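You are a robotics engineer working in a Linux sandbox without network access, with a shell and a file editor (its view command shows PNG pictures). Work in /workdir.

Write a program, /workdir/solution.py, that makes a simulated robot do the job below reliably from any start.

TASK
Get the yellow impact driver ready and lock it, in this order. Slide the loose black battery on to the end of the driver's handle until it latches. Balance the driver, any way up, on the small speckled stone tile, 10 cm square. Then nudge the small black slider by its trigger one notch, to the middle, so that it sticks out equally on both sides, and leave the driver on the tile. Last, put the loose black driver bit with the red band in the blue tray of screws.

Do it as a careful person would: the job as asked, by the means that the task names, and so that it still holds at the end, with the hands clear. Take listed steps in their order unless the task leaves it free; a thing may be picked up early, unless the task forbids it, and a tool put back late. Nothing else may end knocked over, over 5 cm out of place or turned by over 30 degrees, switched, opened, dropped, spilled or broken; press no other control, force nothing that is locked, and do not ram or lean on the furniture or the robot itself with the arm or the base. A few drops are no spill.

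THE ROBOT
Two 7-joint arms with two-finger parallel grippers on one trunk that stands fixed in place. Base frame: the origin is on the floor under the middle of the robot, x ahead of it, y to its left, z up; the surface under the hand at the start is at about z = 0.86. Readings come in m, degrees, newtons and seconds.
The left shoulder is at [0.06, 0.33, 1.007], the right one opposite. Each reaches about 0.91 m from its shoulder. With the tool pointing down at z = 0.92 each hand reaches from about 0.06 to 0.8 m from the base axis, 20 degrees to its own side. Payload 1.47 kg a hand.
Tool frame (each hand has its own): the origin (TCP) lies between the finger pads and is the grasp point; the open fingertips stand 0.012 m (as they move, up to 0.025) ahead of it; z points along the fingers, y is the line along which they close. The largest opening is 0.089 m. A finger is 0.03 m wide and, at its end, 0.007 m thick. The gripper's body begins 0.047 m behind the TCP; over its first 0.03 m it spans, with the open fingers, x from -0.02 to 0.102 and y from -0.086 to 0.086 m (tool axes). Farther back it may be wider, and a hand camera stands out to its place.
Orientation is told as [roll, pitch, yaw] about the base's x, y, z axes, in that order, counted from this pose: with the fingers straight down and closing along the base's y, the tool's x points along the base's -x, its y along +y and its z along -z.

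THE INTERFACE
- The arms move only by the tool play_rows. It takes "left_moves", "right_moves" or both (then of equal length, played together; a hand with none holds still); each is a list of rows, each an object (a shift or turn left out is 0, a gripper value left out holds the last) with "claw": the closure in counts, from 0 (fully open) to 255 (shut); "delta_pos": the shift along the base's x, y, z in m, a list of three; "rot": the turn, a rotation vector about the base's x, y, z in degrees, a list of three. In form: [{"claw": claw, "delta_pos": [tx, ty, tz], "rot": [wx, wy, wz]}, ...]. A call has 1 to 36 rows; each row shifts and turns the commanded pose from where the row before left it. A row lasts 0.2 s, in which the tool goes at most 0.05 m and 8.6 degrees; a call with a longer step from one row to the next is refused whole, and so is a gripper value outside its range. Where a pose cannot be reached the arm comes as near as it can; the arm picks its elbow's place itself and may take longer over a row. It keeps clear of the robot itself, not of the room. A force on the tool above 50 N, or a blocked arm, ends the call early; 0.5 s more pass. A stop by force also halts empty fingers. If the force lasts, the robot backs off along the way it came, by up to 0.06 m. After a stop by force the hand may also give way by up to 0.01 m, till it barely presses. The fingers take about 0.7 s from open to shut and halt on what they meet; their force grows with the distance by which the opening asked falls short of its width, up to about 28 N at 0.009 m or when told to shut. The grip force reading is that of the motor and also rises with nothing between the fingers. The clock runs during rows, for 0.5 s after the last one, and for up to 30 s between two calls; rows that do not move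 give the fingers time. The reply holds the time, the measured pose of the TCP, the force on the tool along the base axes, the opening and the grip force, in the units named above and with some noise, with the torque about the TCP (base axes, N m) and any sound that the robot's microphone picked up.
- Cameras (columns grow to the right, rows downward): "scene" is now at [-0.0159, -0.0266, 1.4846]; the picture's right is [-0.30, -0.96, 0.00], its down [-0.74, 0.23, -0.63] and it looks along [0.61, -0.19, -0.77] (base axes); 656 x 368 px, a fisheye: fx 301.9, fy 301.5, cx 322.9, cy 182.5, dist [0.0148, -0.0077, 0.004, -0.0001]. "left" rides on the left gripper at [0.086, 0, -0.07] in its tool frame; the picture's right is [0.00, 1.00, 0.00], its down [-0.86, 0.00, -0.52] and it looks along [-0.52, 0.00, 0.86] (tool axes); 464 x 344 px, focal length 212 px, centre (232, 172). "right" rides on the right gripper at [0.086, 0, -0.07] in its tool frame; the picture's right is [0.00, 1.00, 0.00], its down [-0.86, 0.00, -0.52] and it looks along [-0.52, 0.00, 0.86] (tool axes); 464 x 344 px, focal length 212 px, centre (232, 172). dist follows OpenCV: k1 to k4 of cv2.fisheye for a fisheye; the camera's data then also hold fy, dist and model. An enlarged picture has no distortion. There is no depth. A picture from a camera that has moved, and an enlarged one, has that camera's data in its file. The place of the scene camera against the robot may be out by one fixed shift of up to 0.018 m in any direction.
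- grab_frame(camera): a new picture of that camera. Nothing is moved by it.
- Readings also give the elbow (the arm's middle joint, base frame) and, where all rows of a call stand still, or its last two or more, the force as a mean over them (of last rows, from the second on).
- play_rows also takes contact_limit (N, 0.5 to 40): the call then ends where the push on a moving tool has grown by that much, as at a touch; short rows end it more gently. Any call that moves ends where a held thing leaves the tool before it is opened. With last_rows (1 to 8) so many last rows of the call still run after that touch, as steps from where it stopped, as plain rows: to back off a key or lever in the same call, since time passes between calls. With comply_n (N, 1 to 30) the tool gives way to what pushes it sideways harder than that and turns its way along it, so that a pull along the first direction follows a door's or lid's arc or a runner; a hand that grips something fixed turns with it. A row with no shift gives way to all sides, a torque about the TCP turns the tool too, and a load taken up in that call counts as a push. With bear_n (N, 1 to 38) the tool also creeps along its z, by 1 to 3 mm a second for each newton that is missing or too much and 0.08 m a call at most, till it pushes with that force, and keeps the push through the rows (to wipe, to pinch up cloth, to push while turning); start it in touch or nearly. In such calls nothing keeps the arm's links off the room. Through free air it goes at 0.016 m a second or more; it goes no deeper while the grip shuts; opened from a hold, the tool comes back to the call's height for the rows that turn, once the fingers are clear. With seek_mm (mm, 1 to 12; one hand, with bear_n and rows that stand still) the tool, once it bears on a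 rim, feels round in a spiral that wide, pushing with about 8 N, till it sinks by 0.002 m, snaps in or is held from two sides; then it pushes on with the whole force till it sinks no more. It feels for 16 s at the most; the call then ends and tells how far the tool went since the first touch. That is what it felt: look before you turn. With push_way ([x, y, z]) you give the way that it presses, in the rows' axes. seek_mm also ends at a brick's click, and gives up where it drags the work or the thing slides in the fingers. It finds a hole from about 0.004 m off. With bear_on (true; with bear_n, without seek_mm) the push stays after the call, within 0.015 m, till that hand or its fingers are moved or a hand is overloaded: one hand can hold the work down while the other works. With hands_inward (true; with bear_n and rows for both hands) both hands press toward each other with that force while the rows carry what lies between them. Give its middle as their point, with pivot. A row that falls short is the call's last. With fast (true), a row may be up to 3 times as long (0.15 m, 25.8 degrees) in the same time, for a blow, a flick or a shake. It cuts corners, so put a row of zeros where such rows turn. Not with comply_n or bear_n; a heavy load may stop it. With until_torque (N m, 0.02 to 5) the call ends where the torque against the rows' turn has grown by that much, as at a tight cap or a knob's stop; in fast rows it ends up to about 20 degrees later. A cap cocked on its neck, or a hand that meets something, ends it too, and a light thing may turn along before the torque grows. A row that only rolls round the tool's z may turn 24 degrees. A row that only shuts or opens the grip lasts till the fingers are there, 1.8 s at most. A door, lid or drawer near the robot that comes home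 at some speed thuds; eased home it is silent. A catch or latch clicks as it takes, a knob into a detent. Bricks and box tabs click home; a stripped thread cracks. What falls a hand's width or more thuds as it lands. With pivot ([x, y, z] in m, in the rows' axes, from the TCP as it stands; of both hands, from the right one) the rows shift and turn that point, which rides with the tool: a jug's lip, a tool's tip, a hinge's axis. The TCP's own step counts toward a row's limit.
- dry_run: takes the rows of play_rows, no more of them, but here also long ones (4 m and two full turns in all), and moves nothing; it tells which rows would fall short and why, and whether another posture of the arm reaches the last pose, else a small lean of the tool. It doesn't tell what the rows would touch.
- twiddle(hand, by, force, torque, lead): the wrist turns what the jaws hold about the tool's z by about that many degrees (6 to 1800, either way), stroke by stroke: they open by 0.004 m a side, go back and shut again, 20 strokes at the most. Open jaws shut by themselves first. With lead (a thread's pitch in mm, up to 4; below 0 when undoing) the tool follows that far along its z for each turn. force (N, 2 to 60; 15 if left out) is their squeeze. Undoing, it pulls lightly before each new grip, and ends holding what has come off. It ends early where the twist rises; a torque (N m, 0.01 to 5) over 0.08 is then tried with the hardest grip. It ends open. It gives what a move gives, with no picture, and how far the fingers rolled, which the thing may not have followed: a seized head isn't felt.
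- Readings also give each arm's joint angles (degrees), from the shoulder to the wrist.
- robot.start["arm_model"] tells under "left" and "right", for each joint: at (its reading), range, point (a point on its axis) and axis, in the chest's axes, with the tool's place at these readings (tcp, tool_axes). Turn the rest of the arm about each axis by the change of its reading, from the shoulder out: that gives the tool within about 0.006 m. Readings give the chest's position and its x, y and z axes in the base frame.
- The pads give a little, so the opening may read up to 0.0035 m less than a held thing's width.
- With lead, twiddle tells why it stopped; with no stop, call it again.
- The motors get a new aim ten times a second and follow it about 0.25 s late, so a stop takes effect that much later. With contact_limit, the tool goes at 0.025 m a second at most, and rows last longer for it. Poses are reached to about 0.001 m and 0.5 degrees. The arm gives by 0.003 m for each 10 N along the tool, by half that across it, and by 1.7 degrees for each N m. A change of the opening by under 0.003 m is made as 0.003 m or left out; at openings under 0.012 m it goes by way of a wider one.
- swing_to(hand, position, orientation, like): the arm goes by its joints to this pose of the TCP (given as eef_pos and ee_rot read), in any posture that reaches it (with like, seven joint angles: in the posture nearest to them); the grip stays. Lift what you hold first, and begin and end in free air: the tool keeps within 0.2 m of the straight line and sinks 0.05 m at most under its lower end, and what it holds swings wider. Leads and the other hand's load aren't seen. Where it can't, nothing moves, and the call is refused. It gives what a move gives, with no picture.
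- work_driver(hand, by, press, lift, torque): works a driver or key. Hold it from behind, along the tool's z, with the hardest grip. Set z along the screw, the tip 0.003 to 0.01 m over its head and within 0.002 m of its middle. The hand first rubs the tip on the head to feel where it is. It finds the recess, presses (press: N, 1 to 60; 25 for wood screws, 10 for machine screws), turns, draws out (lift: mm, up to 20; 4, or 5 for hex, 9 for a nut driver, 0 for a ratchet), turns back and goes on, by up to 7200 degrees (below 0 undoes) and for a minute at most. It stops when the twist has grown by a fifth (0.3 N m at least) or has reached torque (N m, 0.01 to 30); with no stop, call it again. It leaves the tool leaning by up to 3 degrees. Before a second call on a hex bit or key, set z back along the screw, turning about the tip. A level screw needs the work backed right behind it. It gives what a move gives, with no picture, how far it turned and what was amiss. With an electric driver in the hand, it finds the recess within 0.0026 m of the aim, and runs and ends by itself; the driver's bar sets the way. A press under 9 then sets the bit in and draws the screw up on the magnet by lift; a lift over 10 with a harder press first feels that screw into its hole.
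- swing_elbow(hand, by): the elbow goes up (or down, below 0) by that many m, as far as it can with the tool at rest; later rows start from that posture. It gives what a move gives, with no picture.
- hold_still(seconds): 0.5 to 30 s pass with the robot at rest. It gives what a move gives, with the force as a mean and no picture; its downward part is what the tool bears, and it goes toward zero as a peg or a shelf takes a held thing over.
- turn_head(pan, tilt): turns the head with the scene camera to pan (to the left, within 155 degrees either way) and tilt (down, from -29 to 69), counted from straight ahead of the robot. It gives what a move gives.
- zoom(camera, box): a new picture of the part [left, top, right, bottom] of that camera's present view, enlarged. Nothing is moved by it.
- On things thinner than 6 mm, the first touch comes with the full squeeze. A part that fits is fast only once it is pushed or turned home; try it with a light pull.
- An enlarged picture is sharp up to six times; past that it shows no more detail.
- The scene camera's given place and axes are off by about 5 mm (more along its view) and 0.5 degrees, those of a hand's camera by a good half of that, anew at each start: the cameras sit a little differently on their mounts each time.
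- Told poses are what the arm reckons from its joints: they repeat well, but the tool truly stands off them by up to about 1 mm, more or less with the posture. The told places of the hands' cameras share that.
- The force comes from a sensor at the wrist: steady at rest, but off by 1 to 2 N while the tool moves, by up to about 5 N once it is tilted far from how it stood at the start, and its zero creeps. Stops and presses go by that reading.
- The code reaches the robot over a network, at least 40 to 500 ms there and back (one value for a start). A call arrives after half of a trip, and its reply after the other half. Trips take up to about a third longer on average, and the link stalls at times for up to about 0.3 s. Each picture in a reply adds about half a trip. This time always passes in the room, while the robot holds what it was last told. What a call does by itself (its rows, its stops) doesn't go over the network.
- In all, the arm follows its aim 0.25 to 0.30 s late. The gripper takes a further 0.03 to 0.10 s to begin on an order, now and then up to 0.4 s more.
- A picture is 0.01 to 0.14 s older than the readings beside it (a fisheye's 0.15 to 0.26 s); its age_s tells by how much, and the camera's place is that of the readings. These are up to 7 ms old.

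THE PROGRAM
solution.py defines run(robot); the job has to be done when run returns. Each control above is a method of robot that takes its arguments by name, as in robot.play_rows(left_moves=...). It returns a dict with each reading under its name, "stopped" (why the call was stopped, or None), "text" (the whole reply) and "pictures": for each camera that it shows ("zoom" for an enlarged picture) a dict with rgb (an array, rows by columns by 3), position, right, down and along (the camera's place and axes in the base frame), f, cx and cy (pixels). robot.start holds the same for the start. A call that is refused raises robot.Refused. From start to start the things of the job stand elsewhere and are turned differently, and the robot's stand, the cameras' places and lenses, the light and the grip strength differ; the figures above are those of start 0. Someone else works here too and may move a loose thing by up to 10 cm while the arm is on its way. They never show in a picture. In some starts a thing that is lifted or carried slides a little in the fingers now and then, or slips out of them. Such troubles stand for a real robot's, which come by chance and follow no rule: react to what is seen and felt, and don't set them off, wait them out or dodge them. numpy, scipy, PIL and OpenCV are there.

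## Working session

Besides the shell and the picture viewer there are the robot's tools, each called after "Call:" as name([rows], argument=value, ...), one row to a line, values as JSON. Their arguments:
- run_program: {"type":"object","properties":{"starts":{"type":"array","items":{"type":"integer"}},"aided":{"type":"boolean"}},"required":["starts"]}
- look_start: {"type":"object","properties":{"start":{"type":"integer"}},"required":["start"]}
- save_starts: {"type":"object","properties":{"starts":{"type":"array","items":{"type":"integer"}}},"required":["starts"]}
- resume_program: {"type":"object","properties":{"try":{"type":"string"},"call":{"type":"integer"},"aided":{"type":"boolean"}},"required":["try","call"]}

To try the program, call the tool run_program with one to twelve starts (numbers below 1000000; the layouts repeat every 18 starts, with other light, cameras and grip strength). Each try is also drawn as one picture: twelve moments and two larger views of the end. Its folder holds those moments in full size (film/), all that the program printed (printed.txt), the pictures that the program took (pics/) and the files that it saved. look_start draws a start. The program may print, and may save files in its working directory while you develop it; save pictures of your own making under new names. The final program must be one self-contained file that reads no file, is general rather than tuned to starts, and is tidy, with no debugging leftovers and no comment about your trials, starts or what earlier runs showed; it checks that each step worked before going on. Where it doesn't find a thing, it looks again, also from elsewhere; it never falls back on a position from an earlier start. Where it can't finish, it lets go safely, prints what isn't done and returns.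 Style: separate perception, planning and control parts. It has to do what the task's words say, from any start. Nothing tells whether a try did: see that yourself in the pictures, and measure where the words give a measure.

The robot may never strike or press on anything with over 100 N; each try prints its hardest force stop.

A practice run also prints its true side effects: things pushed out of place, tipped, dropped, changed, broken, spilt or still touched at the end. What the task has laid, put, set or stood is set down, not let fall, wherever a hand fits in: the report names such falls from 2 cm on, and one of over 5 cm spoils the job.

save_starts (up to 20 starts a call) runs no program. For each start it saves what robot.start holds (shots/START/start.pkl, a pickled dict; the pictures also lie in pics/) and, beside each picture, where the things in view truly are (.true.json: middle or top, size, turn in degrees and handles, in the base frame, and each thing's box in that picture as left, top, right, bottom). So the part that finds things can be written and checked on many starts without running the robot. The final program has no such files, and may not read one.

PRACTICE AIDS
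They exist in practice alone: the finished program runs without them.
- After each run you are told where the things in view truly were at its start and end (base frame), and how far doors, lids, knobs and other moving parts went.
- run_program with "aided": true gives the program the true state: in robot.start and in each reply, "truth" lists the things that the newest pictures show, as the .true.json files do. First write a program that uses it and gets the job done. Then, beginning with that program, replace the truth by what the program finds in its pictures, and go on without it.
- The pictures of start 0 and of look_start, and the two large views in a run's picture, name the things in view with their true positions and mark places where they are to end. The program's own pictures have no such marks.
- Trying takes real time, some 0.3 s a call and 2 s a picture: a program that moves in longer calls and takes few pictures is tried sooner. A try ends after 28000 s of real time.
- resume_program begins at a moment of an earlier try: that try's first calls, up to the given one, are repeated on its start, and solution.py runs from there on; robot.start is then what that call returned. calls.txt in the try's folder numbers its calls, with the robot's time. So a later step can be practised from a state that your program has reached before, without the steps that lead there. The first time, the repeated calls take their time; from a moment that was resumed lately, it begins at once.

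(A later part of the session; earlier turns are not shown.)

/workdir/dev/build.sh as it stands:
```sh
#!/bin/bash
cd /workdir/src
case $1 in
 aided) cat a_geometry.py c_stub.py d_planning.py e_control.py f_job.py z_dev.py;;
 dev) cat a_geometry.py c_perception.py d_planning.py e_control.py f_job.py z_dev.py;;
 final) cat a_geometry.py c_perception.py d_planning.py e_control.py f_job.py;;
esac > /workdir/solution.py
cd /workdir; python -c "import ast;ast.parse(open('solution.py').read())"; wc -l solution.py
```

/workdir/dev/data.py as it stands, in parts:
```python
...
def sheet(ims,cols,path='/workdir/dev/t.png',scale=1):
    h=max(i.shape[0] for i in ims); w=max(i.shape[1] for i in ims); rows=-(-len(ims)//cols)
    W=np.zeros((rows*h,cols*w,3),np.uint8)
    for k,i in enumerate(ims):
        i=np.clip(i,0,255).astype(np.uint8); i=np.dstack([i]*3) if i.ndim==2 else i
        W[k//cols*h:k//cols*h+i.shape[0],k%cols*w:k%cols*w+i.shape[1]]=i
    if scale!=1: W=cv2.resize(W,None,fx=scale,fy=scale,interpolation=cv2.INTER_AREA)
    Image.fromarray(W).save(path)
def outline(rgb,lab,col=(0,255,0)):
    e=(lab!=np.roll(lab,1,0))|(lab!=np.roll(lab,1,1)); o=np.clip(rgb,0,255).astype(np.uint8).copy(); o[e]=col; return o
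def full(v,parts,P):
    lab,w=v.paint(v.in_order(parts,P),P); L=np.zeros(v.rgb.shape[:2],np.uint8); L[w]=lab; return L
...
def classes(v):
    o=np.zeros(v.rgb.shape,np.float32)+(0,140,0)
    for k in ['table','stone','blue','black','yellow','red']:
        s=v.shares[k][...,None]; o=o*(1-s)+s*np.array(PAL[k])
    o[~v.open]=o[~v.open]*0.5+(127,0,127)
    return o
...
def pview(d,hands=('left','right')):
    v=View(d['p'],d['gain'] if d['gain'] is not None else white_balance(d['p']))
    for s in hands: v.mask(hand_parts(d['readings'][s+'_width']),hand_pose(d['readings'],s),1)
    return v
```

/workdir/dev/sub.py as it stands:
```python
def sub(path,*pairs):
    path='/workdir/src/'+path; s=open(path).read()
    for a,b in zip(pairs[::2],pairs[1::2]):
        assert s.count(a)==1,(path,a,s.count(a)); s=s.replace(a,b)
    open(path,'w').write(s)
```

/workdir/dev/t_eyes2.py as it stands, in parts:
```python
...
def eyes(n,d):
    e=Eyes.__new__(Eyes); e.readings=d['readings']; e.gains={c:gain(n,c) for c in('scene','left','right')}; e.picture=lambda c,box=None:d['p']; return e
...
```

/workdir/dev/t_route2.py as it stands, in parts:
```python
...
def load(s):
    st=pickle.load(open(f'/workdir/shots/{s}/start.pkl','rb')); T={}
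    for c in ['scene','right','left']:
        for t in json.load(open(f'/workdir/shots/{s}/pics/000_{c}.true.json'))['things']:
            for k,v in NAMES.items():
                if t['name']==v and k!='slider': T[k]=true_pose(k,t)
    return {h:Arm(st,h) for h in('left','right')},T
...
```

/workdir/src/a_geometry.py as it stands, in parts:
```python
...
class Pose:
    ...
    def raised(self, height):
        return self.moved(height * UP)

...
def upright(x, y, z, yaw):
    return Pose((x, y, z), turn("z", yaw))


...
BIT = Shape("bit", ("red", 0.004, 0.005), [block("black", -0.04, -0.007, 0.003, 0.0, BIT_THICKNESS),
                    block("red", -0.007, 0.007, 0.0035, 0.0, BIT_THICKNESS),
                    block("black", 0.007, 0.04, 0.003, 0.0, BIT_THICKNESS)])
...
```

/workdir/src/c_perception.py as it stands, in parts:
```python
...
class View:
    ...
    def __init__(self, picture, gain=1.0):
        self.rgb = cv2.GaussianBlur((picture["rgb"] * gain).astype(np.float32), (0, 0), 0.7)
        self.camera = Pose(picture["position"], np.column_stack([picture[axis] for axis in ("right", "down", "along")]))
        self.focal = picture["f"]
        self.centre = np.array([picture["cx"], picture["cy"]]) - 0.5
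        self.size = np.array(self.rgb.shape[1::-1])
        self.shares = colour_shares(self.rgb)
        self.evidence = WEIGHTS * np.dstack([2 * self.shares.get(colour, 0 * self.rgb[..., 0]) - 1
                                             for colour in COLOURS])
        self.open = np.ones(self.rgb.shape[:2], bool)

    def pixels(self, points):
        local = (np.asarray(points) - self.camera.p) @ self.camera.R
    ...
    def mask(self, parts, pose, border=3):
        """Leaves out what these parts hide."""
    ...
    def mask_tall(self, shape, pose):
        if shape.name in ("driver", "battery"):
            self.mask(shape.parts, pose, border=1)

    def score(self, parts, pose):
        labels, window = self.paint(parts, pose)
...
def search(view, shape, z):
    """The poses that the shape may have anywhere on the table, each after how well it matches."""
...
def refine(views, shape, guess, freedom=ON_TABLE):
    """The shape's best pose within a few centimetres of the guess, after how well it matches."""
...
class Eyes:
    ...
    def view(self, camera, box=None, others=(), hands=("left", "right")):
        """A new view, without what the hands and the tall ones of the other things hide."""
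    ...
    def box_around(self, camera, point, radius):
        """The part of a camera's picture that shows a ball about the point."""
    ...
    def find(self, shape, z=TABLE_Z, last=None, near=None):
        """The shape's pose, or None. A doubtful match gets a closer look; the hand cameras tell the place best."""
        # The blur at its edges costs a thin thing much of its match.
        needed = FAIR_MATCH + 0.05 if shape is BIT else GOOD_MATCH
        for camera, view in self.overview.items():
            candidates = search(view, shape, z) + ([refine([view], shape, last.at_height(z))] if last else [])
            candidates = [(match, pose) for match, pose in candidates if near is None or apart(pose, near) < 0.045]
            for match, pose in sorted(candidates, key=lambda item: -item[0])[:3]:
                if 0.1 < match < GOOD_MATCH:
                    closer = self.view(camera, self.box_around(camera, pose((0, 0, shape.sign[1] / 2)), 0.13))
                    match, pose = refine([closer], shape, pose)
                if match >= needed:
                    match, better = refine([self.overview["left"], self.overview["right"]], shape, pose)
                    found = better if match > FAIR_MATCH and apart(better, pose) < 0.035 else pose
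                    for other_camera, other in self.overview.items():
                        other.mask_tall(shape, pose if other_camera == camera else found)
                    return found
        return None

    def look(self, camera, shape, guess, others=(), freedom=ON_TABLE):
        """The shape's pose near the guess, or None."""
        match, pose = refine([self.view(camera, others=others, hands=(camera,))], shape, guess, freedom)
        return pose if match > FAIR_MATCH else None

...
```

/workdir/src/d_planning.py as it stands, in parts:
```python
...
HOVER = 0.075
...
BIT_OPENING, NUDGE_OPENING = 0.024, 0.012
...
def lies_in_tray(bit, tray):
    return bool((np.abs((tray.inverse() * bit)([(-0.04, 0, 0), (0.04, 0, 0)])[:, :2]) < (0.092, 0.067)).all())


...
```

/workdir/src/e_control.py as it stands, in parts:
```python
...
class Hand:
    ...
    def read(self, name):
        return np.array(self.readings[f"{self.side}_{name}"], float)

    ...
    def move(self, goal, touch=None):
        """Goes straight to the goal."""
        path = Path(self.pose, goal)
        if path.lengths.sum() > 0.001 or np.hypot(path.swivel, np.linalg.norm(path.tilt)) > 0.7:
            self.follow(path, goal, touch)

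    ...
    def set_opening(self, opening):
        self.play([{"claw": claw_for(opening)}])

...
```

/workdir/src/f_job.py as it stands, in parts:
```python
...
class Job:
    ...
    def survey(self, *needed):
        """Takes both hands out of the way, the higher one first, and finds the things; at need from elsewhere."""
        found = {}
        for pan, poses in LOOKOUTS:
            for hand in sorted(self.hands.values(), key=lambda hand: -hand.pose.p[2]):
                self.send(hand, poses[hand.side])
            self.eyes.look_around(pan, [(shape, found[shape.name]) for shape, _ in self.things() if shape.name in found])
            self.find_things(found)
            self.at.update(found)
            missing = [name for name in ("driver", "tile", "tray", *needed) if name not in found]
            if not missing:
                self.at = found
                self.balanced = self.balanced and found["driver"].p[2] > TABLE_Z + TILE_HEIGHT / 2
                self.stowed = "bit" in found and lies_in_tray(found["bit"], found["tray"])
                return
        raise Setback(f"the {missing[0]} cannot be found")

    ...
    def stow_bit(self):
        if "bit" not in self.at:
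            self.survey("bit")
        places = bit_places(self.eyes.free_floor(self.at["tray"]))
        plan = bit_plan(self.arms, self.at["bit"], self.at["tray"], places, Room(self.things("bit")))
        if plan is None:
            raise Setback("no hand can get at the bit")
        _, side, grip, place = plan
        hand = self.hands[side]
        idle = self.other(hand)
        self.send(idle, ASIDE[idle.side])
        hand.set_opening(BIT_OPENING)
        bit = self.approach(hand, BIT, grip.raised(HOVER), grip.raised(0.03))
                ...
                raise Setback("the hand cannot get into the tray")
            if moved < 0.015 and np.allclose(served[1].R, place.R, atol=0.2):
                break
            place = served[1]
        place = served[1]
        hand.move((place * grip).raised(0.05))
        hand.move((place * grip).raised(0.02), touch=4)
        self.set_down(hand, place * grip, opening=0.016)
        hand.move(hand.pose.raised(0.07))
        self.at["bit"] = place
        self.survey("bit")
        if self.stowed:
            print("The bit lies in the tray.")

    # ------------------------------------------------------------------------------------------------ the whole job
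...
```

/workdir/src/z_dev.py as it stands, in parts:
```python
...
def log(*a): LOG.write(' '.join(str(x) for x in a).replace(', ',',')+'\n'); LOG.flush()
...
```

```bash
cd /workdir; for s in 46 47 50 40 25 26; do echo "--- $s"; sed -n '/== nudge_slider/,/== \(survey\|let_go\)/p' runs/025_start$s/log.txt | awk '/see#/{printf "%s ", $NF=="" ? $(NF-1) : $NF} END{print ""}'; done; sed -n '/== stow_bit/,$p' runs/025_start26/log.txt | cut -c1-150 | grep -v "find \(driver\)" | head -60
```

```text
--- 46
-0.0043 -0.0043 -0.0043 -0.0035 -0.0026 -0.0016 -0.0015 -0.0011 0.0003 0.0004 
--- 47
-0.0042 -0.0043 -0.0039 -0.0028 -0.0018 -0.0015 -0.0011 -0.0003 -0.0003 0.0000 0.0000 
--- 50
-0.0041 -0.0040 -0.0040 -0.0041 -0.0039 -0.0032 -0.0018 -0.0012 -0.0007 -0.0006 -0.0000 0.0001 
--- 40
-0.0043 -0.0043 -0.0036 -0.0032 -0.0016 -0.0011 -0.0007 -0.0005 -0.0004 -0.0004 0.0003 0.0005 
--- 25
-0.0043 -0.0041 -0.0033 -0.0025 -0.0023 -0.0012 -0.0004 -0.0004 -0.0003 -0.0001 -0.0002 
--- 26
-0.0041 -0.0042 -0.0040 -0.0033 -0.0024 -0.0016 -0.0012 0.0002 0.0001 
== stow_bit
 227.6 l p p[0.271,0.479,1.2198] F[-0.3,0.1,0.2] M[-0.01,-0.05,0.01] w0.0885  
 228.6 r p p[0.3307,-0.2514,1.2202] F[-0.1,0.1,-0.2] M[-0.01,0.0,-0.01] w0.0243  
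== approach right bit
 233.2 r p p[0.4687,-0.0306,0.9606] F[0.0,-0.1,-0.1] M[0.0,-0.01,0.0] w0.0243  
 234.1 r p p[0.4688,-0.0332,0.9602] F[-0.5,-0.1,-0.1] M[0.02,-0.05,0.01] w0.0243  
  see#29 look right bit   -> [0.4763,-0.0437,0.86]/14.6 [0.71]
 235.2 r p p[0.4762,-0.0435,0.9147] F[-0.2,0.3,-0.1] M[-0.03,-0.03,0.01] w0.0243  
  see#30 look right bit   -> [0.477,-0.0431,0.86]/14.7 [0.79]
 236.1 r p p[0.477,-0.043,0.895] F[0.0,0.1,-0.3] M[0.0,-0.01,0.0] w0.0243  
 239.4 r p p[0.4769,-0.0434,0.8852] F[-0.4,0.1,0.4] M[-0.03,-0.04,0.0] w0.0243  stopped in row 9 (right hand): TOUCH; the com
 240.2 r p p[0.4769,-0.0433,0.8852] F[-0.3,0.1,0.2] M[-0.03,-0.02,0.0] w0.0243  
 241.6 r p p[0.4768,-0.0431,0.8849] F[-0.6,0.7,1.9] M[-0.04,-0.03,0.0] w0.0065  
 243.0 r p p[0.4768,-0.0433,0.9449] F[-0.3,0.2,-0.5] M[-0.01,-0.04,0.0] w0.0065  
 247.7 r p p[0.6409,0.0178,0.9632] F[-0.4,0.1,-0.2] M[-0.01,-0.06,0.0] w0.0065  
  see#31 look right tray  -> [0.6226,0.054,0.86]/-90.1 [0.77]
 248.8 r p p[0.64,0.0242,0.941] F[-0.2,0.8,0.2] M[-0.09,-0.01,0.0] w0.0065  
 250.7 r p p[0.6407,0.0238,0.9077] F[-0.2,0.0,0.0] M[0.0,-0.02,0.0] w0.0065  
== set_down right
 254.3 r p p[0.6412,0.024,0.8891] F[-0.1,0.1,0.7] M[-0.06,-0.03,0.0] w0.0065  stopped in row 16 (right hand): TOUCH; the co
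 256.4 r p p[0.6412,0.024,0.8893] F[-0.3,0.3,0.4] M[-0.03,-0.02,0.0] w0.0141  
 257.4 r p p[0.6406,0.0229,0.9588] F[-0.3,-0.1,0.0] M[0.01,-0.04,0.0] w0.0141  
== survey bit
 260.2 l p p[0.3286,0.2124,1.22] F[0.1,-0.2,0.4] M[0.01,0.01,0.02] w0.0885  
 267.6 r p p[0.3312,-0.2498,1.22] F[-0.3,0.2,-0.4] M[-0.02,-0.04,-0.01] w0.0141  
  see#34 find tray -> [0.6293,0.0478,0.86]/93.8 [0.55]
  see#37 find bit -> None [-0.22]
 273.2 l p p[0.3,0.0591,1.1997] F[-0.2,0.1,0.3] M[-0.01,-0.05,0.02] w0.0885  
 275.4 r p p[0.4199,-0.3001,1.2197] F[-0.3,0.6,-0.3] M[-0.06,-0.04,-0.02] w0.0141  
  see#40 find bit -> None [-0.36]
 278.9 r p p[0.299,-0.0999,1.2] F[-0.2,-0.1,0.0] M[0.02,-0.03,0.0] w0.0141  
 287.8 l p p[0.4088,0.2745,1.2177] F[-0.1,0.0,0.3] M[0.01,-0.01,0.02] w0.0885  
 289.2 l p p[0.4208,0.2979,1.2193] F[-0.3,-0.1,0.4] M[0.02,-0.03,0.02] w0.0885  
  see#43 find bit -> None [-0.22]
!! the bit cannot be found
run g stow_bit g survey
== let_go
== survey
 299.1 l p p[0.3416,0.2229,1.219] F[-0.1,-0.1,0.3] M[0.01,-0.03,0.01] w0.0885  
 301.0 l p p[0.3279,0.2108,1.2192] F[-0.9,0.5,0.3] M[-0.05,-0.12,0.02] w0.0885  
 302.2 l t p[0.328,0.2108,1.2192] F[-0.1,-0.1,0.3] M[0.02,-0.02,0.02] w0.0889  
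 303.6 r p p[0.3299,-0.2504,1.2194] F[-0.3,0.5,-0.6] M[-0.06,-0.03,0.0] w0.0141  
  see#46 find tray -> [0.6295,0.0464,0.86]/94.3 [0.53]
  see#46 find bit -> None [-0.17]
== stow_bit
== survey bit
  see#49 find tray -> [0.6295,0.0456,0.86]/93.6 [0.55]
  see#50 find bit None -> None [-0.15]
 313.0 r p p[0.4204,-0.2997,1.221] F[-0.1,0.4,-0.2] M[-0.04,-0.01,-0.01] w0.0141  
 314.5 l p p[0.3,0.0597,1.1993] F[-0.3,0.5,0.3] M[-0.05,-0.05,0.02] w0.0885  
  see#53 find bit None -> None [-0.24]
 318.0 r p p[0.3001,-0.0994,1.2001] F[0.1,-0.1,-0.3] M[0.02,0.01,0.0] w0.0141  
 326.1 l p p[0.4075,0.2758,1.2178] F[0.1,-0.6,0.7] M[0.1,0.01,0.02] w0.0889  
 327.4 l p p[0.4202,0.2999,1.2197] F[0.2,-0.4,0.5] M[0.07,0.04,0.02] w0.0885  
  see#56 find bit None -> None [-0.16]
!! the bit cannot be found
run g stow_bit g survey
== let_go
== survey
 337.3 l p p[0.3448,0.2244,1.2199] F[-0.3,-0.1,0.6] M[0.02,-0.04,0.01] w0.0885  
```

```bash
cd /workdir; cat > dev/t.py <<'E'
exec(open('/workdir/dev/data.py').read())
ld=lambda k,r='025_start26':pickle.load(open(glob.glob(f'/workdir/runs/{r}/p{k:03d}_*.pkl')[0],'rb'))
ims=[]
for k in (31,32,35,36):
    d=ld(k); v=pview(d)
    m,P=refine([v],BIT,upright(0.642,0.024,0.86,90)); print(k,d['camera'],m,P.p,P.yaw)
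    ims+=[cv2.resize(np.clip(im,0,255).astype(np.uint8),(440,330)) for im in (v.rgb,outline(classes(v),full(v,BIT.parts,P)))]
sheet(ims,2)
E
python dev/t.py; sed -n '/== stow_bit/,$p' runs/025_start26/log.txt | grep "find bit" | tail -5
```

```text
31 right 0.72972125 [0.64474682 0.06511909 0.86      ] 87.02489444841429
32 scene 0.0018153489 [0.63576419 0.03597471 0.86      ] 89.97570694730224
35 scene 0.25467122 [0.63707271 0.03434036 0.86      ] 89.71100468581736
36 scene 0.27997014 [0.63708827 0.03436095 0.86      ] 90.34270496946921
  see#106 find bit None -> [0.6403,0.0336,0.86]/89.8 [-0.38]
  see#113 find bit -> None [-0.24]
  see#118 find bit None -> None [-0.29]
  see#121 find bit None -> None [-1.0]
  see#125 find bit None -> [0.6395,0.0332,0.86]/-90.1 [-0.25]
```

View /workdir/dev/t.png

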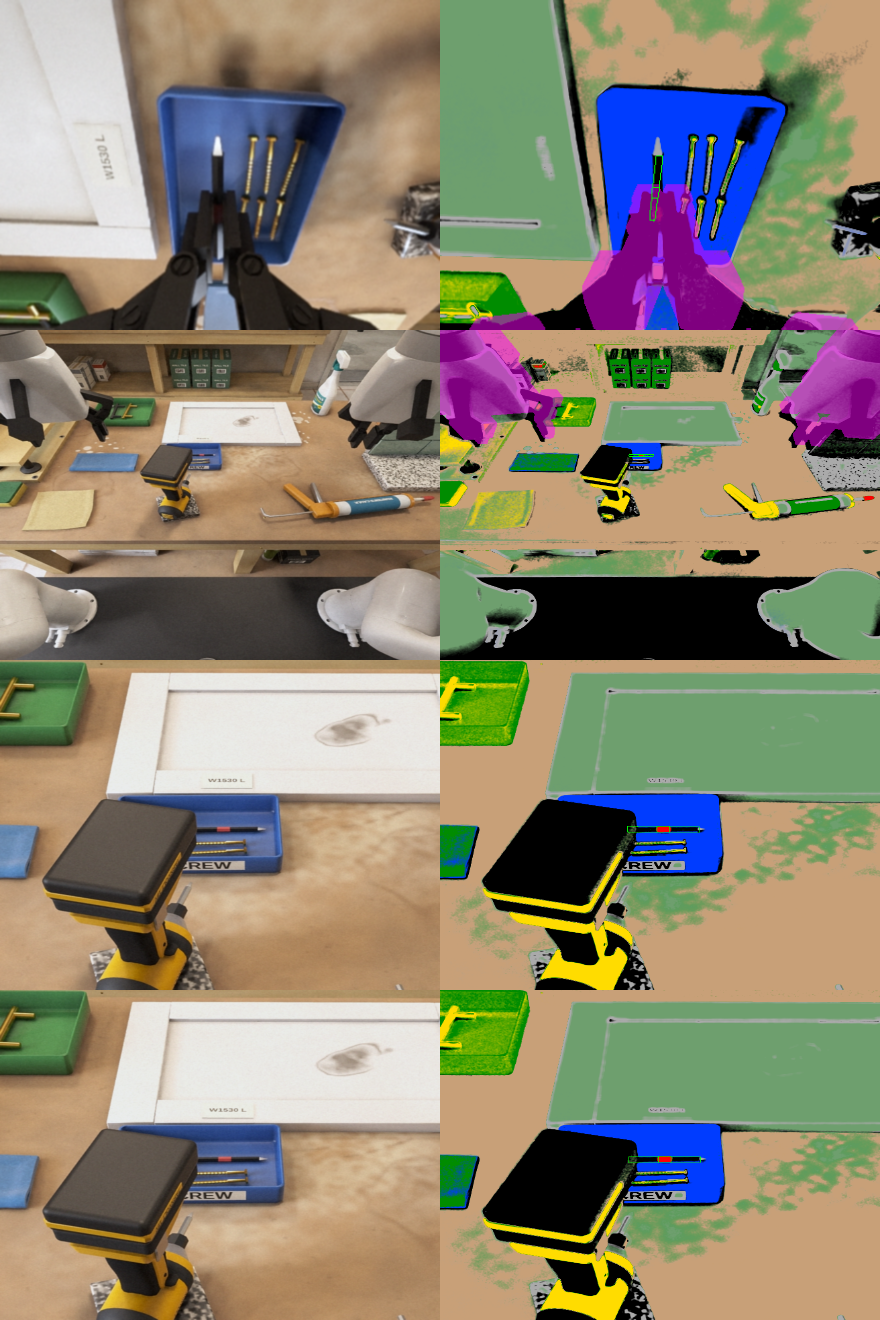

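```bash
cd /workdir; cat > /tmp/e.py <<'E'
exec(open('/workdir/dev/sub.py').read())
sub('c_perception.py','''        self.open = np.ones(self.rgb.shape[:2], bool)
''','''        self.open = np.ones(self.rgb.shape[:2], bool)
        self.masked_things = []
''','''            self.mask(shape.parts, pose, border=1)
''','''            self.mask(shape.parts, pose, border=1)
            self.masked_things.append((shape, pose))
''','''                    closer = self.view(camera, self.box_around(camera, pose((0, 0, shape.sign[1] / 2)), 0.13))
                    match, pose = refine([closer], shape, pose)
''','''                    box = self.box_around(camera, pose((0, 0, shape.sign[1] / 2)), 0.13)
                    match, pose = refine([self.view(camera, box, view.masked_things)], shape, pose)
''')
sub('f_job.py','''                self.stowed = "bit" in found and lies_in_tray(found["bit"], found["tray"])
''','''                self.stowed = lies_in_tray(found["bit"], found["tray"]) if "bit" in found else self.stowed
''','''        if "bit" not in self.at:
            self.survey("bit")
''','''        if "bit" not in self.at:
            self.survey("bit")
            return
''','''        hand.move(hand.pose.raised(0.07))
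        self.at["bit"] = place
        self.survey("bit")
        if self.stowed:
            print("The bit lies in the tray.")
''','''        hand.move(hand.pose.raised(HOVER))
        hand.set_opening(2 * BIT_OPENING)
        seen = self.eyes.look(hand.side, BIT, place)
        self.at["bit"], self.stowed = seen or place, seen is not None and lies_in_tray(seen, self.at["tray"])
        self.survey()
        if self.stowed:
            print("The bit lies in the tray.")
''')
E
python /tmp/e.py; bash dev/build.sh dev
cat > dev/latch_stat.py <<'E'
import re,glob,sys,numpy as np
for f in sorted(glob.glob('/workdir/runs/%s/log.txt'%sys.argv[1])):
    L=open(f).read().split('\n'); foot=None; t0=None; out=''
    for l in L:
        m=re.search(r'look_at_foot -> \[(.*)\]/([-\d.]+)(.*)',l)
        if m: foot=np.array(eval(m[1])); yaw=np.radians(float(m[2])); out+=' foot'+m[3][:24]
        if l.startswith('== renew'): out+=' renew'
        if l.startswith('== slide_battery'): t0=None; out+=' slide'
        m=re.match(r'\s*([\d.]+) l . p\[(.*?)\] F\[(.*?)\]',l)
        if m and foot is not None:
            if t0 is None: t0=float(m[1])
            if 'snap' in l:
                p=np.array(eval(m[2])); out+=' snap after %.0f s at %.1f mm, Fz %.0f'%(float(m[1])-t0,1000*((p-foot)[:2]@[np.cos(yaw),np.sin(yaw)]),eval(m[3])[2]); break
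    print(f.split('/')[-2],out)
E
python dev/latch_stat.py '02[235]*'
```

```text
1537 solution.py
022_start18  foot tilt[-0.0,0.4] [0.92] slide snap after 69 s at 0.7 mm, Fz 4
022_start19  foot [0.88] slide snap after 59 s at 1.3 mm, Fz 4
022_start21  foot [0.8] slide snap after 61 s at 1.5 mm, Fz 2
022_start24  foot tilt[0.0,-0.4] [0.92] slide snap after 48 s at 2.6 mm, Fz 12
023_start20  foot [0.9] slide snap after 46 s at 2.9 mm, Fz 11
023_start22  foot tilt[0.0,0.4] [0.88] slide snap after 52 s at 0.9 mm, Fz 4
023_start23  foot tilt[-0.0,0.3] [0.86] slide snap after 65 s at 0.7 mm, Fz 7
023_start28  foot tilt[-0.0,0.5] [0.88] slide snap after 65 s at 1.0 mm, Fz 6
023_start29  foot [0.86] slide renew snap after 75 s at 1.5 mm, Fz 4
023_start32  foot tilt[0.0,1.0] [0.88] slide renew snap after 73 s at 2.1 mm, Fz 7
025_start25  foot tilt[0.0,0.4] [0.89] slide renew snap after 46 s at 1.8 mm, Fz 3
025_start26  foot tilt[-0.0,0.3] [0.89] slide snap after 34 s at 2.1 mm, Fz 8
025_start40  foot [0.86] slide snap after 68 s at 0.6 mm, Fz 4
025_start46  foot [0.83] slide renew snap after 102 s at -0.1 mm, Fz 4
025_start47  foot tilt[-0.0,-0.6] [0.88] slide snap after 46 s at 1.7 mm, Fz 4
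025_start50  foot [0.93] slide snap after 45 s at 2.1 mm, Fz 7
```

Call:
run_program(starts=[27,30,31,33,34,35])

```text
start 27: the program ran to its end; ended at 277 s after 237 calls; force stops 0; side effects: none; picture: runs/026_start27/film.png
truly, at the start (base frame, m): yellow impact driver middle [0.44, -0.1, 0.948], turned 180.0 degrees; black countertop sample middle [0.421, 0.226, 0.87], turned 82.0 degrees; yellow impact driver direction slider middle [0.469, -0.096, 0.918], slid to 0.004 (shut -0.004, open 0.004); driver bit middle [0.468, 0.032, 0.864], turned -14.0 degrees; screw tray middle [0.62, 0.05, 0.877], turned -90.0 degrees; yellow impact driver trigger middle [0.448, -0.1, 0.938], slid to -0.0 (shut 0.0, open 0.008); yellow impact driver battery middle [0.365, -0.03, 0.883], turned -180.0 degrees; cabinet screw middle [0.591, 0.099, 0.868], turned -88.0 degrees; caulking gun trigger middle [0.425, -0.304, 0.878], turned to -0.0 degrees (shut 0.0, open 20.0); cabinet screw middle [0.592, 0.029, 0.868], turned -85.0 degrees; cabinet screw middle [0.612, 0.097, 0.868], turned -94.0 degrees; cabinet screw middle [0.61, 0.03, 0.868], turned -88.0 degrees; cabinet screw middle [0.632, 0.097, 0.868], turned -96.0 degrees; caulking gun middle [0.413, -0.362, 0.881], turned 10.0 degrees; tack cloth middle [0.368, 0.397, 0.863], its own corners [[0.44, 0.486, 0.864], [0.283, 0.469, 0.863], [0.298, 0.312, 0.863], [0.454, 0.329, 0.864]], 100% lying open; microfiber cloth middle [0.601, 0.33, 0.866], its own corners [[0.651, 0.431, 0.863], [0.648, 0.43, 0.869], [0.645, 0.231, 0.869], [0.649, 0.231, 0.863]], 52% lying open
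truly, at the end (base frame, m): yellow impact driver middle [0.455, 0.213, 0.968], turned -29.0 degrees; black countertop sample middle [0.421, 0.226, 0.87], turned 82.0 degrees; yellow impact driver direction slider middle [0.43, 0.227, 0.938], slid to -0.0004 (shut -0.004, open 0.004); driver bit middle [0.634, 0.021, 0.867], turned 90.0 degrees; screw tray middle [0.62, 0.05, 0.877], turned -90.0 degrees; yellow impact driver battery middle [0.428, 0.227, 1.079], turned -29.0 degrees; yellow impact driver trigger middle [0.448, 0.217, 0.958], slid to -0.0 (shut 0.0, open 0.008); caulking gun trigger middle [0.425, -0.304, 0.878], turned to -0.0 degrees (shut 0.0, open 20.0); caulking gun middle [0.413, -0.362, 0.881], turned 10.0 degrees; tack cloth middle [0.368, 0.397, 0.863], its own corners [[0.44, 0.486, 0.864], [0.283, 0.469, 0.863], [0.298, 0.312, 0.863], [0.454, 0.329, 0.864]], 100% lying open
truly, parts that move: yellow impact driver direction slider slides from -4 (shut) to 4 (open) mm: 4 at the start, -0.4 to 4 on the way, -0.4 at the end; yellow impact driver trigger slides from 0 (shut) to 8 (open) mm: -0 at the start, -0 to -0 on the way, -0 at the end; caulking gun trigger turns from 0 (shut) to 20 (open) degrees: -0 at the start, -0 to -0 on the way, -0 at the end; yellow impact driver battery gauge button slides from 0 (shut) to 3 (open) mm: -0 at the start, -0 to -0 on the way, -0 at the end; yellow impact driver battery release catch slides from 0 (shut) to 3 (open) mm: -0 at the start, -0 to -0 on the way, -0 at the end
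   slide_battery (0, 17) None
The battery is latched.
The driver stands on the tile.
The slider is 0.2 mm from the middle.
The bit lies in the tray.

start 30: the program ran to its end; ended at 391 s after 254 calls; force stops 0; side effects: none; picture: runs/026_start30/film.png
truly, at the start (base frame, m): yellow impact driver middle [0.44, -0.15, 0.948], turned 180.0 degrees; black countertop sample middle [0.377, 0.139, 0.87], turned -156.0 degrees; yellow impact driver direction slider middle [0.469, -0.146, 0.918], slid to 0.004 (shut -0.004, open 0.004); driver bit middle [0.329, 0.011, 0.864], turned -106.0 degrees; screw tray middle [0.62, 0.0, 0.877], turned -90.0 degrees; yellow impact driver trigger middle [0.448, -0.15, 0.938], slid to -0.0 (shut 0.0, open 0.008); yellow impact driver battery middle [0.365, -0.08, 0.883], turned 180.0 degrees; caulking gun trigger middle [0.425, -0.354, 0.878], turned to -0.0 degrees (shut 0.0, open 20.0); tack cloth middle [0.368, 0.346, 0.863], its own corners [[0.44, 0.435, 0.864], [0.284, 0.418, 0.863], [0.298, 0.262, 0.863], [0.454, 0.279, 0.864]], 100% lying open; cabinet screw middle [0.591, 0.048, 0.868], turned -88.0 degrees; cabinet screw middle [0.612, 0.047, 0.868], turned -94.0 degrees; caulking gun middle [0.413, -0.413, 0.881], turned 10.0 degrees; cabinet screw middle [0.592, -0.021, 0.868], turned -85.0 degrees; cabinet screw middle [0.632, 0.047, 0.868], turned -96.0 degrees; microfiber cloth middle [0.601, 0.28, 0.866], its own corners [[0.651, 0.381, 0.863], [0.648, 0.38, 0.869], [0.645, 0.181, 0.869], [0.649, 0.181, 0.863]], 52% lying open; cabinet screw middle [0.61, -0.021, 0.868], turned -88.0 degrees
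truly, at the end (base frame, m): yellow impact driver middle [0.405, 0.123, 0.968], turned -29.0 degrees; black countertop sample middle [0.377, 0.139, 0.87], turned -156.0 degrees; yellow impact driver direction slider middle [0.38, 0.137, 0.938], slid to 0.0001 (shut -0.004, open 0.004); driver bit middle [0.643, -0.034, 0.867], turned 90.0 degrees; screw tray middle [0.62, 0.0, 0.877], turned -90.0 degrees; yellow impact driver battery middle [0.379, 0.137, 1.079], turned -30.0 degrees; yellow impact driver trigger middle [0.399, 0.127, 0.958], slid to -0.0 (shut 0.0, open 0.008); caulking gun trigger middle [0.425, -0.354, 0.878], turned to -0.0 degrees (shut 0.0, open 20.0); tack cloth middle [0.368, 0.346, 0.863], its own corners [[0.44, 0.435, 0.864], [0.284, 0.418, 0.863], [0.298, 0.262, 0.863], [0.454, 0.279, 0.864]], 100% lying open; caulking gun middle [0.413, -0.413, 0.881], turned 10.0 degrees
truly, parts that move: yellow impact driver direction slider slides from -4 (shut) to 4 (open) mm: 4 at the start, 0.1 to 4 on the way, 0.1 at the end; yellow impact driver trigger slides from 0 (shut) to 8 (open) mm: -0 at the start, -0 to -0 on the way, -0 at the end; caulking gun trigger turns from 0 (shut) to 20 (open) degrees: -0 at the start, -0 to -0 on the way, -0 at the end; yellow impact driver battery gauge button slides from 0 (shut) to 3 (open) mm: -0 at the start, -0 to -0 on the way, -0 at the end; yellow impact driver battery release catch slides from 0 (shut) to 3 (open) mm: -0 at the start, -0 to -0 on the way, -0 at the end
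   slide_battery (0, 17) None
The battery is latched.
The driver stands on the tile.
The slider is 0.2 mm from the middle.
The bit lies in the tray.

start 31: the program ran to its end; ended at 304 s after 254 calls; force stops 0; side effects: none; picture: runs/026_start31/film.png
truly, at the start (base frame, m): yellow impact driver middle [0.39, -0.1, 0.948], turned 180.0 degrees; black countertop sample middle [0.291, 0.086, 0.87], turned 90.0 degrees; yellow impact driver direction slider middle [0.419, -0.096, 0.918], slid to 0.004 (shut -0.004, open 0.004); driver bit middle [0.407, 0.202, 0.864], turned 126.0 degrees; screw tray middle [0.57, 0.05, 0.877], turned -90.0 degrees; yellow impact driver trigger middle [0.398, -0.1, 0.938], slid to -0.0 (shut 0.0, open 0.008); yellow impact driver battery middle [0.315, -0.03, 0.883], turned 180.0 degrees; cabinet screw middle [0.541, 0.099, 0.868], turned -88.0 degrees; cabinet screw middle [0.562, 0.097, 0.868], turned -94.0 degrees; cabinet screw middle [0.542, 0.029, 0.868], turned -85.0 degrees; cabinet screw middle [0.582, 0.097, 0.868], turned -96.0 degrees; cabinet screw middle [0.56, 0.029, 0.868], turned -88.0 degrees; caulking gun trigger middle [0.375, -0.304, 0.878], turned to -0.0 degrees (shut 0.0, open 20.0); microfiber cloth middle [0.551, 0.33, 0.866], its own corners [[0.601, 0.431, 0.863], [0.598, 0.43, 0.869], [0.595, 0.231, 0.869], [0.599, 0.231, 0.863]], 52% lying open; tack cloth middle [0.318, 0.396, 0.863], its own corners [[0.39, 0.486, 0.864], [0.234, 0.469, 0.863], [0.248, 0.312, 0.863], [0.404, 0.329, 0.864]], 100% lying open; caulking gun middle [0.363, -0.363, 0.881], turned 10.0 degrees
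truly, at the end (base frame, m): yellow impact driver middle [0.316, 0.072, 0.968], turned -29.0 degrees; black countertop sample middle [0.291, 0.086, 0.87], turned 90.0 degrees; yellow impact driver direction slider middle [0.291, 0.086, 0.938], slid to 0.0 (shut -0.004, open 0.004); driver bit middle [0.604, 0.034, 0.867], turned 89.0 degrees; screw tray middle [0.57, 0.05, 0.877], turned -90.0 degrees; yellow impact driver battery middle [0.29, 0.087, 1.079], turned -30.0 degrees; yellow impact driver trigger middle [0.31, 0.076, 0.958], slid to -0.0 (shut 0.0, open 0.008); caulking gun trigger middle [0.375, -0.304, 0.878], turned to -0.0 degrees (shut 0.0, open 20.0); caulking gun middle [0.363, -0.363, 0.881], turned 10.0 degrees; tack cloth middle [0.318, 0.396, 0.863], its own corners [[0.39, 0.486, 0.864], [0.234, 0.469, 0.863], [0.248, 0.312, 0.863], [0.404, 0.329, 0.864]], 100% lying open; cabinet screw middle [0.541, 0.098, 0.868], turned -88.0 degrees; microfiber cloth middle [0.551, 0.33, 0.866], its own corners [[0.601, 0.431, 0.863], [0.598, 0.43, 0.869], [0.595, 0.231, 0.869], [0.599, 0.231, 0.863]], 52% lying open; cabinet screw middle [0.562, 0.097, 0.868], turned -94.0 degrees; cabinet screw middle [0.582, 0.097, 0.868], turned -96.0 degrees
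truly, parts that move: yellow impact driver direction slider slides from -4 (shut) to 4 (open) mm: 4 at the start, 0 to 4 on the way, 0 at the end; yellow impact driver trigger slides from 0 (shut) to 8 (open) mm: -0 at the start, -0 to -0 on the way, -0 at the end; caulking gun trigger turns from 0 (shut) to 20 (open) degrees: -0 at the start, -0 to -0 on the way, -0 at the end; yellow impact driver battery gauge button slides from 0 (shut) to 3 (open) mm: -0 at the start, -0 to -0 on the way, -0 at the end; yellow impact driver battery release catch slides from 0 (shut) to 3 (open) mm: -0 at the start, -0 to -0 on the way, -0 at the end
   renew_grip () None
   slide_battery (0, 17) None
The battery is latched.
The driver stands on the tile.
The slider is 0.1 mm from the middle.
The bit lies in the tray.

start 33: the program ran to its end; ended at 289 s after 232 calls; force stops 0; side effects: none; picture: runs/026_start33/film.png
truly, at the start (base frame, m): yellow impact driver middle [0.44, -0.15, 0.948], turned 180.0 degrees; black countertop sample middle [0.326, 0.152, 0.87], turned 143.0 degrees; yellow impact driver direction slider middle [0.469, -0.146, 0.918], slid to 0.004 (shut -0.004, open 0.004); driver bit middle [0.35, 0.0, 0.864], turned 20.0 degrees; screw tray middle [0.62, 0.0, 0.877], turned -90.0 degrees; yellow impact driver trigger middle [0.448, -0.15, 0.938], slid to -0.0 (shut 0.0, open 0.008); yellow impact driver battery middle [0.365, -0.08, 0.883], turned 180.0 degrees; caulking gun trigger middle [0.425, -0.354, 0.878], turned to -0.0 degrees (shut 0.0, open 20.0); caulking gun middle [0.413, -0.413, 0.881], turned 10.0 degrees
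truly, at the end (base frame, m): yellow impact driver middle [0.351, 0.139, 0.968], turned -30.0 degrees; black countertop sample middle [0.326, 0.152, 0.87], turned 143.0 degrees; yellow impact driver direction slider middle [0.326, 0.153, 0.938], slid to 0.0 (shut -0.004, open 0.004); driver bit middle [0.64, -0.026, 0.867], turned -90.0 degrees; screw tray middle [0.62, 0.0, 0.877], turned -90.0 degrees; yellow impact driver battery middle [0.325, 0.154, 1.079], turned -30.0 degrees; yellow impact driver trigger middle [0.345, 0.143, 0.958], slid to -0.0 (shut 0.0, open 0.008); caulking gun trigger middle [0.425, -0.354, 0.878], turned to -0.0 degrees (shut 0.0, open 20.0); tack cloth middle [0.368, 0.346, 0.863], its own corners [[0.44, 0.435, 0.864], [0.284, 0.418, 0.863], [0.298, 0.262, 0.863], [0.454, 0.279, 0.864]], 100% lying open; caulking gun middle [0.413, -0.413, 0.881], turned 10.0 degrees
truly, parts that move: yellow impact driver direction slider slides from -4 (shut) to 4 (open) mm: 4 at the start, 0 to 4 on the way, 0 at the end; yellow impact driver trigger slides from 0 (shut) to 8 (open) mm: -0 at the start, -0 to -0 on the way, -0 at the end; caulking gun trigger turns from 0 (shut) to 20 (open) degrees: -0 at the start, -0 to -0 on the way, -0 at the end; yellow impact driver battery gauge button slides from 0 (shut) to 3 (open) mm: -0 at the start, -0 to -0 on the way, -0 at the end; yellow impact driver battery release catch slides from 0 (shut) to 3 (open) mm: -0 at the start, -0 to -0 on the way, -0 at the end
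   slide_battery (0, 17) None
The battery is latched.
The driver stands on the tile.
The slider is 0.1 mm from the middle.
The bit lies in the tray.

start 34: the program ran to its end; ended at 314 s after 233 calls; force stops 0; side effects: none; picture: runs/026_start34/film.png
truly, at the start (base frame, m): yellow impact driver middle [0.39, -0.15, 0.948], turned 180.0 degrees; black countertop sample middle [0.396, 0.127, 0.87], turned -95.0 degrees; yellow impact driver direction slider middle [0.419, -0.146, 0.918], slid to 0.004 (shut -0.004, open 0.004); driver bit middle [0.314, 0.08, 0.864], turned 96.0 degrees; screw tray middle [0.581, -0.019, 0.877], turned -91.0 degrees; yellow impact driver trigger middle [0.398, -0.15, 0.938], slid to -0.0 (shut 0.0, open 0.008); caulking gun trigger middle [0.375, -0.354, 0.878], turned to -0.0 degrees (shut 0.0, open 20.0); yellow impact driver battery middle [0.315, -0.08, 0.883], turned 180.0 degrees; caulking gun middle [0.363, -0.413, 0.881], turned 10.0 degrees; cabinet screw middle [0.553, 0.03, 0.868], turned -89.0 degrees; cabinet screw middle [0.573, 0.028, 0.868], turned -95.0 degrees; cabinet screw middle [0.594, 0.028, 0.868], turned -97.0 degrees; cabinet screw middle [0.553, -0.04, 0.868], turned -87.0 degrees; cabinet screw middle [0.571, -0.039, 0.868], turned -89.0 degrees; microfiber cloth middle [0.551, 0.28, 0.866], its own corners [[0.601, 0.381, 0.863], [0.598, 0.38, 0.869], [0.595, 0.181, 0.869], [0.599, 0.181, 0.863]], 52% lying open; tack cloth middle [0.318, 0.346, 0.863], its own corners [[0.39, 0.436, 0.864], [0.234, 0.419, 0.863], [0.248, 0.262, 0.863], [0.404, 0.279, 0.864]], 100% lying open
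truly, at the end (base frame, m): yellow impact driver middle [0.427, 0.111, 0.968], turned -29.0 degrees; black countertop sample middle [0.396, 0.127, 0.87], turned -95.0 degrees; yellow impact driver direction slider middle [0.401, 0.125, 0.938], slid to 0.0002 (shut -0.004, open 0.004); driver bit middle [0.595, -0.053, 0.867], turned 89.0 degrees; screw tray middle [0.58, -0.019, 0.877], turned -91.0 degrees; yellow impact driver battery middle [0.4, 0.126, 1.079], turned -30.0 degrees; yellow impact driver trigger middle [0.42, 0.115, 0.958], slid to -0.0 (shut 0.0, open 0.008); caulking gun trigger middle [0.375, -0.354, 0.878], turned to -0.0 degrees (shut 0.0, open 20.0); tack cloth middle [0.318, 0.346, 0.863], its own corners [[0.39, 0.436, 0.864], [0.234, 0.419, 0.863], [0.248, 0.262, 0.863], [0.404, 0.279, 0.864]], 100% lying open; caulking gun middle [0.363, -0.413, 0.881], turned 10.0 degrees; microfiber cloth middle [0.551, 0.28, 0.866], its own corners [[0.601, 0.381, 0.863], [0.598, 0.38, 0.869], [0.595, 0.181, 0.869], [0.599, 0.181, 0.863]], 52% lying open
truly, parts that move: yellow impact driver direction slider slides from -4 (shut) to 4 (open) mm: 4 at the start, 0.2 to 4 on the way, 0.2 at the end; yellow impact driver trigger slides from 0 (shut) to 8 (open) mm: -0 at the start, -0 to -0 on the way, -0 at the end; caulking gun trigger turns from 0 (shut) to 20 (open) degrees: -0 at the start, -0 to -0 on the way, -0 at the end; yellow impact driver battery gauge button slides from 0 (shut) to 3 (open) mm: -0 at the start, -0 to -0 on the way, -0 at the end; yellow impact driver battery release catch slides from 0 (shut) to 3 (open) mm: -0 at the start, -0 to -0 on the way, -0 at the end
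   slide_battery (0, 17) None
The battery is latched.
The driver stands on the tile.
The slider is 0.2 mm from the middle.
The bit lies in the tray.

start 35: the program ran to its end; ended at 419 s after 336 calls; force stops 0; side effects: none; picture: runs/026_start35/film.png
truly, at the start (base frame, m): yellow impact driver middle [0.39, -0.1, 0.948], turned 180.0 degrees; black countertop sample middle [0.36, 0.094, 0.87], turned -12.0 degrees; yellow impact driver direction slider middle [0.419, -0.096, 0.918], slid to 0.004 (shut -0.004, open 0.004); driver bit middle [0.315, 0.269, 0.864], turned -133.0 degrees; screw tray middle [0.57, 0.05, 0.877], turned -90.0 degrees; yellow impact driver trigger middle [0.398, -0.1, 0.938], slid to -0.0 (shut 0.0, open 0.008); yellow impact driver battery middle [0.315, -0.03, 0.883], turned -180.0 degrees; cabinet screw middle [0.541, 0.099, 0.868], turned -88.0 degrees; yellow impact driver battery release catch middle [0.256, -0.03, 0.873], slid to -0.0 (shut 0.0, open 0.003); tack cloth middle [0.318, 0.397, 0.863], its own corners [[0.39, 0.486, 0.864], [0.233, 0.469, 0.863], [0.248, 0.312, 0.863], [0.404, 0.329, 0.864]], 100% lying open; cabinet screw middle [0.562, 0.097, 0.868], turned -94.0 degrees; cabinet screw middle [0.582, 0.097, 0.868], turned -96.0 degrees; cabinet screw middle [0.542, 0.029, 0.868], turned -85.0 degrees; microfiber cloth middle [0.551, 0.33, 0.866], its own corners [[0.601, 0.431, 0.863], [0.598, 0.43, 0.869], [0.595, 0.231, 0.869], [0.599, 0.231, 0.863]], 52% lying open; cabinet screw middle [0.56, 0.03, 0.868], turned -88.0 degrees; caulking gun trigger middle [0.375, -0.304, 0.878], turned to -0.0 degrees (shut 0.0, open 20.0)
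truly, at the end (base frame, m): yellow impact driver middle [0.383, 0.079, 0.968], turned -29.0 degrees; black countertop sample middle [0.36, 0.094, 0.87], turned -12.0 degrees; yellow impact driver direction slider middle [0.356, 0.09, 0.938], slid to 0.004 (shut -0.004, open 0.004); driver bit middle [0.315, 0.269, 0.864], turned -133.0 degrees; screw tray middle [0.57, 0.05, 0.877], turned -90.0 degrees; yellow impact driver battery middle [0.357, 0.094, 1.079], turned -30.0 degrees; yellow impact driver battery release catch middle [0.409, 0.064, 1.069], slid to -0.0 (shut 0.0, open 0.003); yellow impact driver battery gauge button middle [0.4, 0.049, 1.088], slid to -0.0 (shut 0.0, open 0.003); yellow impact driver trigger middle [0.377, 0.083, 0.958], slid to -0.0 (shut 0.0, open 0.008); cabinet screw middle [0.541, 0.099, 0.868], turned -88.0 degrees; cabinet screw middle [0.542, 0.029, 0.868], turned -85.0 degrees; cabinet screw middle [0.562, 0.097, 0.868], turned -94.0 degrees; cabinet screw middle [0.56, 0.03, 0.868], turned -88.0 degrees; cabinet screw middle [0.582, 0.097, 0.868], turned -96.0 degrees; caulking gun trigger middle [0.375, -0.304, 0.878], turned to -0.0 degrees (shut 0.0, open 20.0); caulking gun middle [0.363, -0.362, 0.881], turned 10.0 degrees
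truly, parts that move: yellow impact driver direction slider slides from -4 (shut) to 4 (open) mm: 4 at the start, 4 to 4 on the way, 4 at the end; yellow impact driver trigger slides from 0 (shut) to 8 (open) mm: -0 at the start, -0 to -0 on the way, -0 at the end; yellow impact driver battery release catch slides from 0 (shut) to 3 (open) mm: -0 at the start, -0 to -0 on the way, -0 at the end; caulking gun trigger turns from 0 (shut) to 20 (open) degrees: -0 at the start, -0 to -0 on the way, -0 at the end; yellow impact driver battery gauge button slides from 0 (shut) to 3 (open) mm: -0 at the start, -0 to -0 on the way, -0 at the end
   slide_battery (0, 17) None
The battery is latched.
Setback: the driver does not stand on the tile.
Setback: the driver does not stand on the tile.
Setback: the driver does not stand on the tile.
Setback: the driver does not stand on the tile.
Setback: the driver does not stand on the tile.
Setback: the driver does not stand on the tile.
gave up
```

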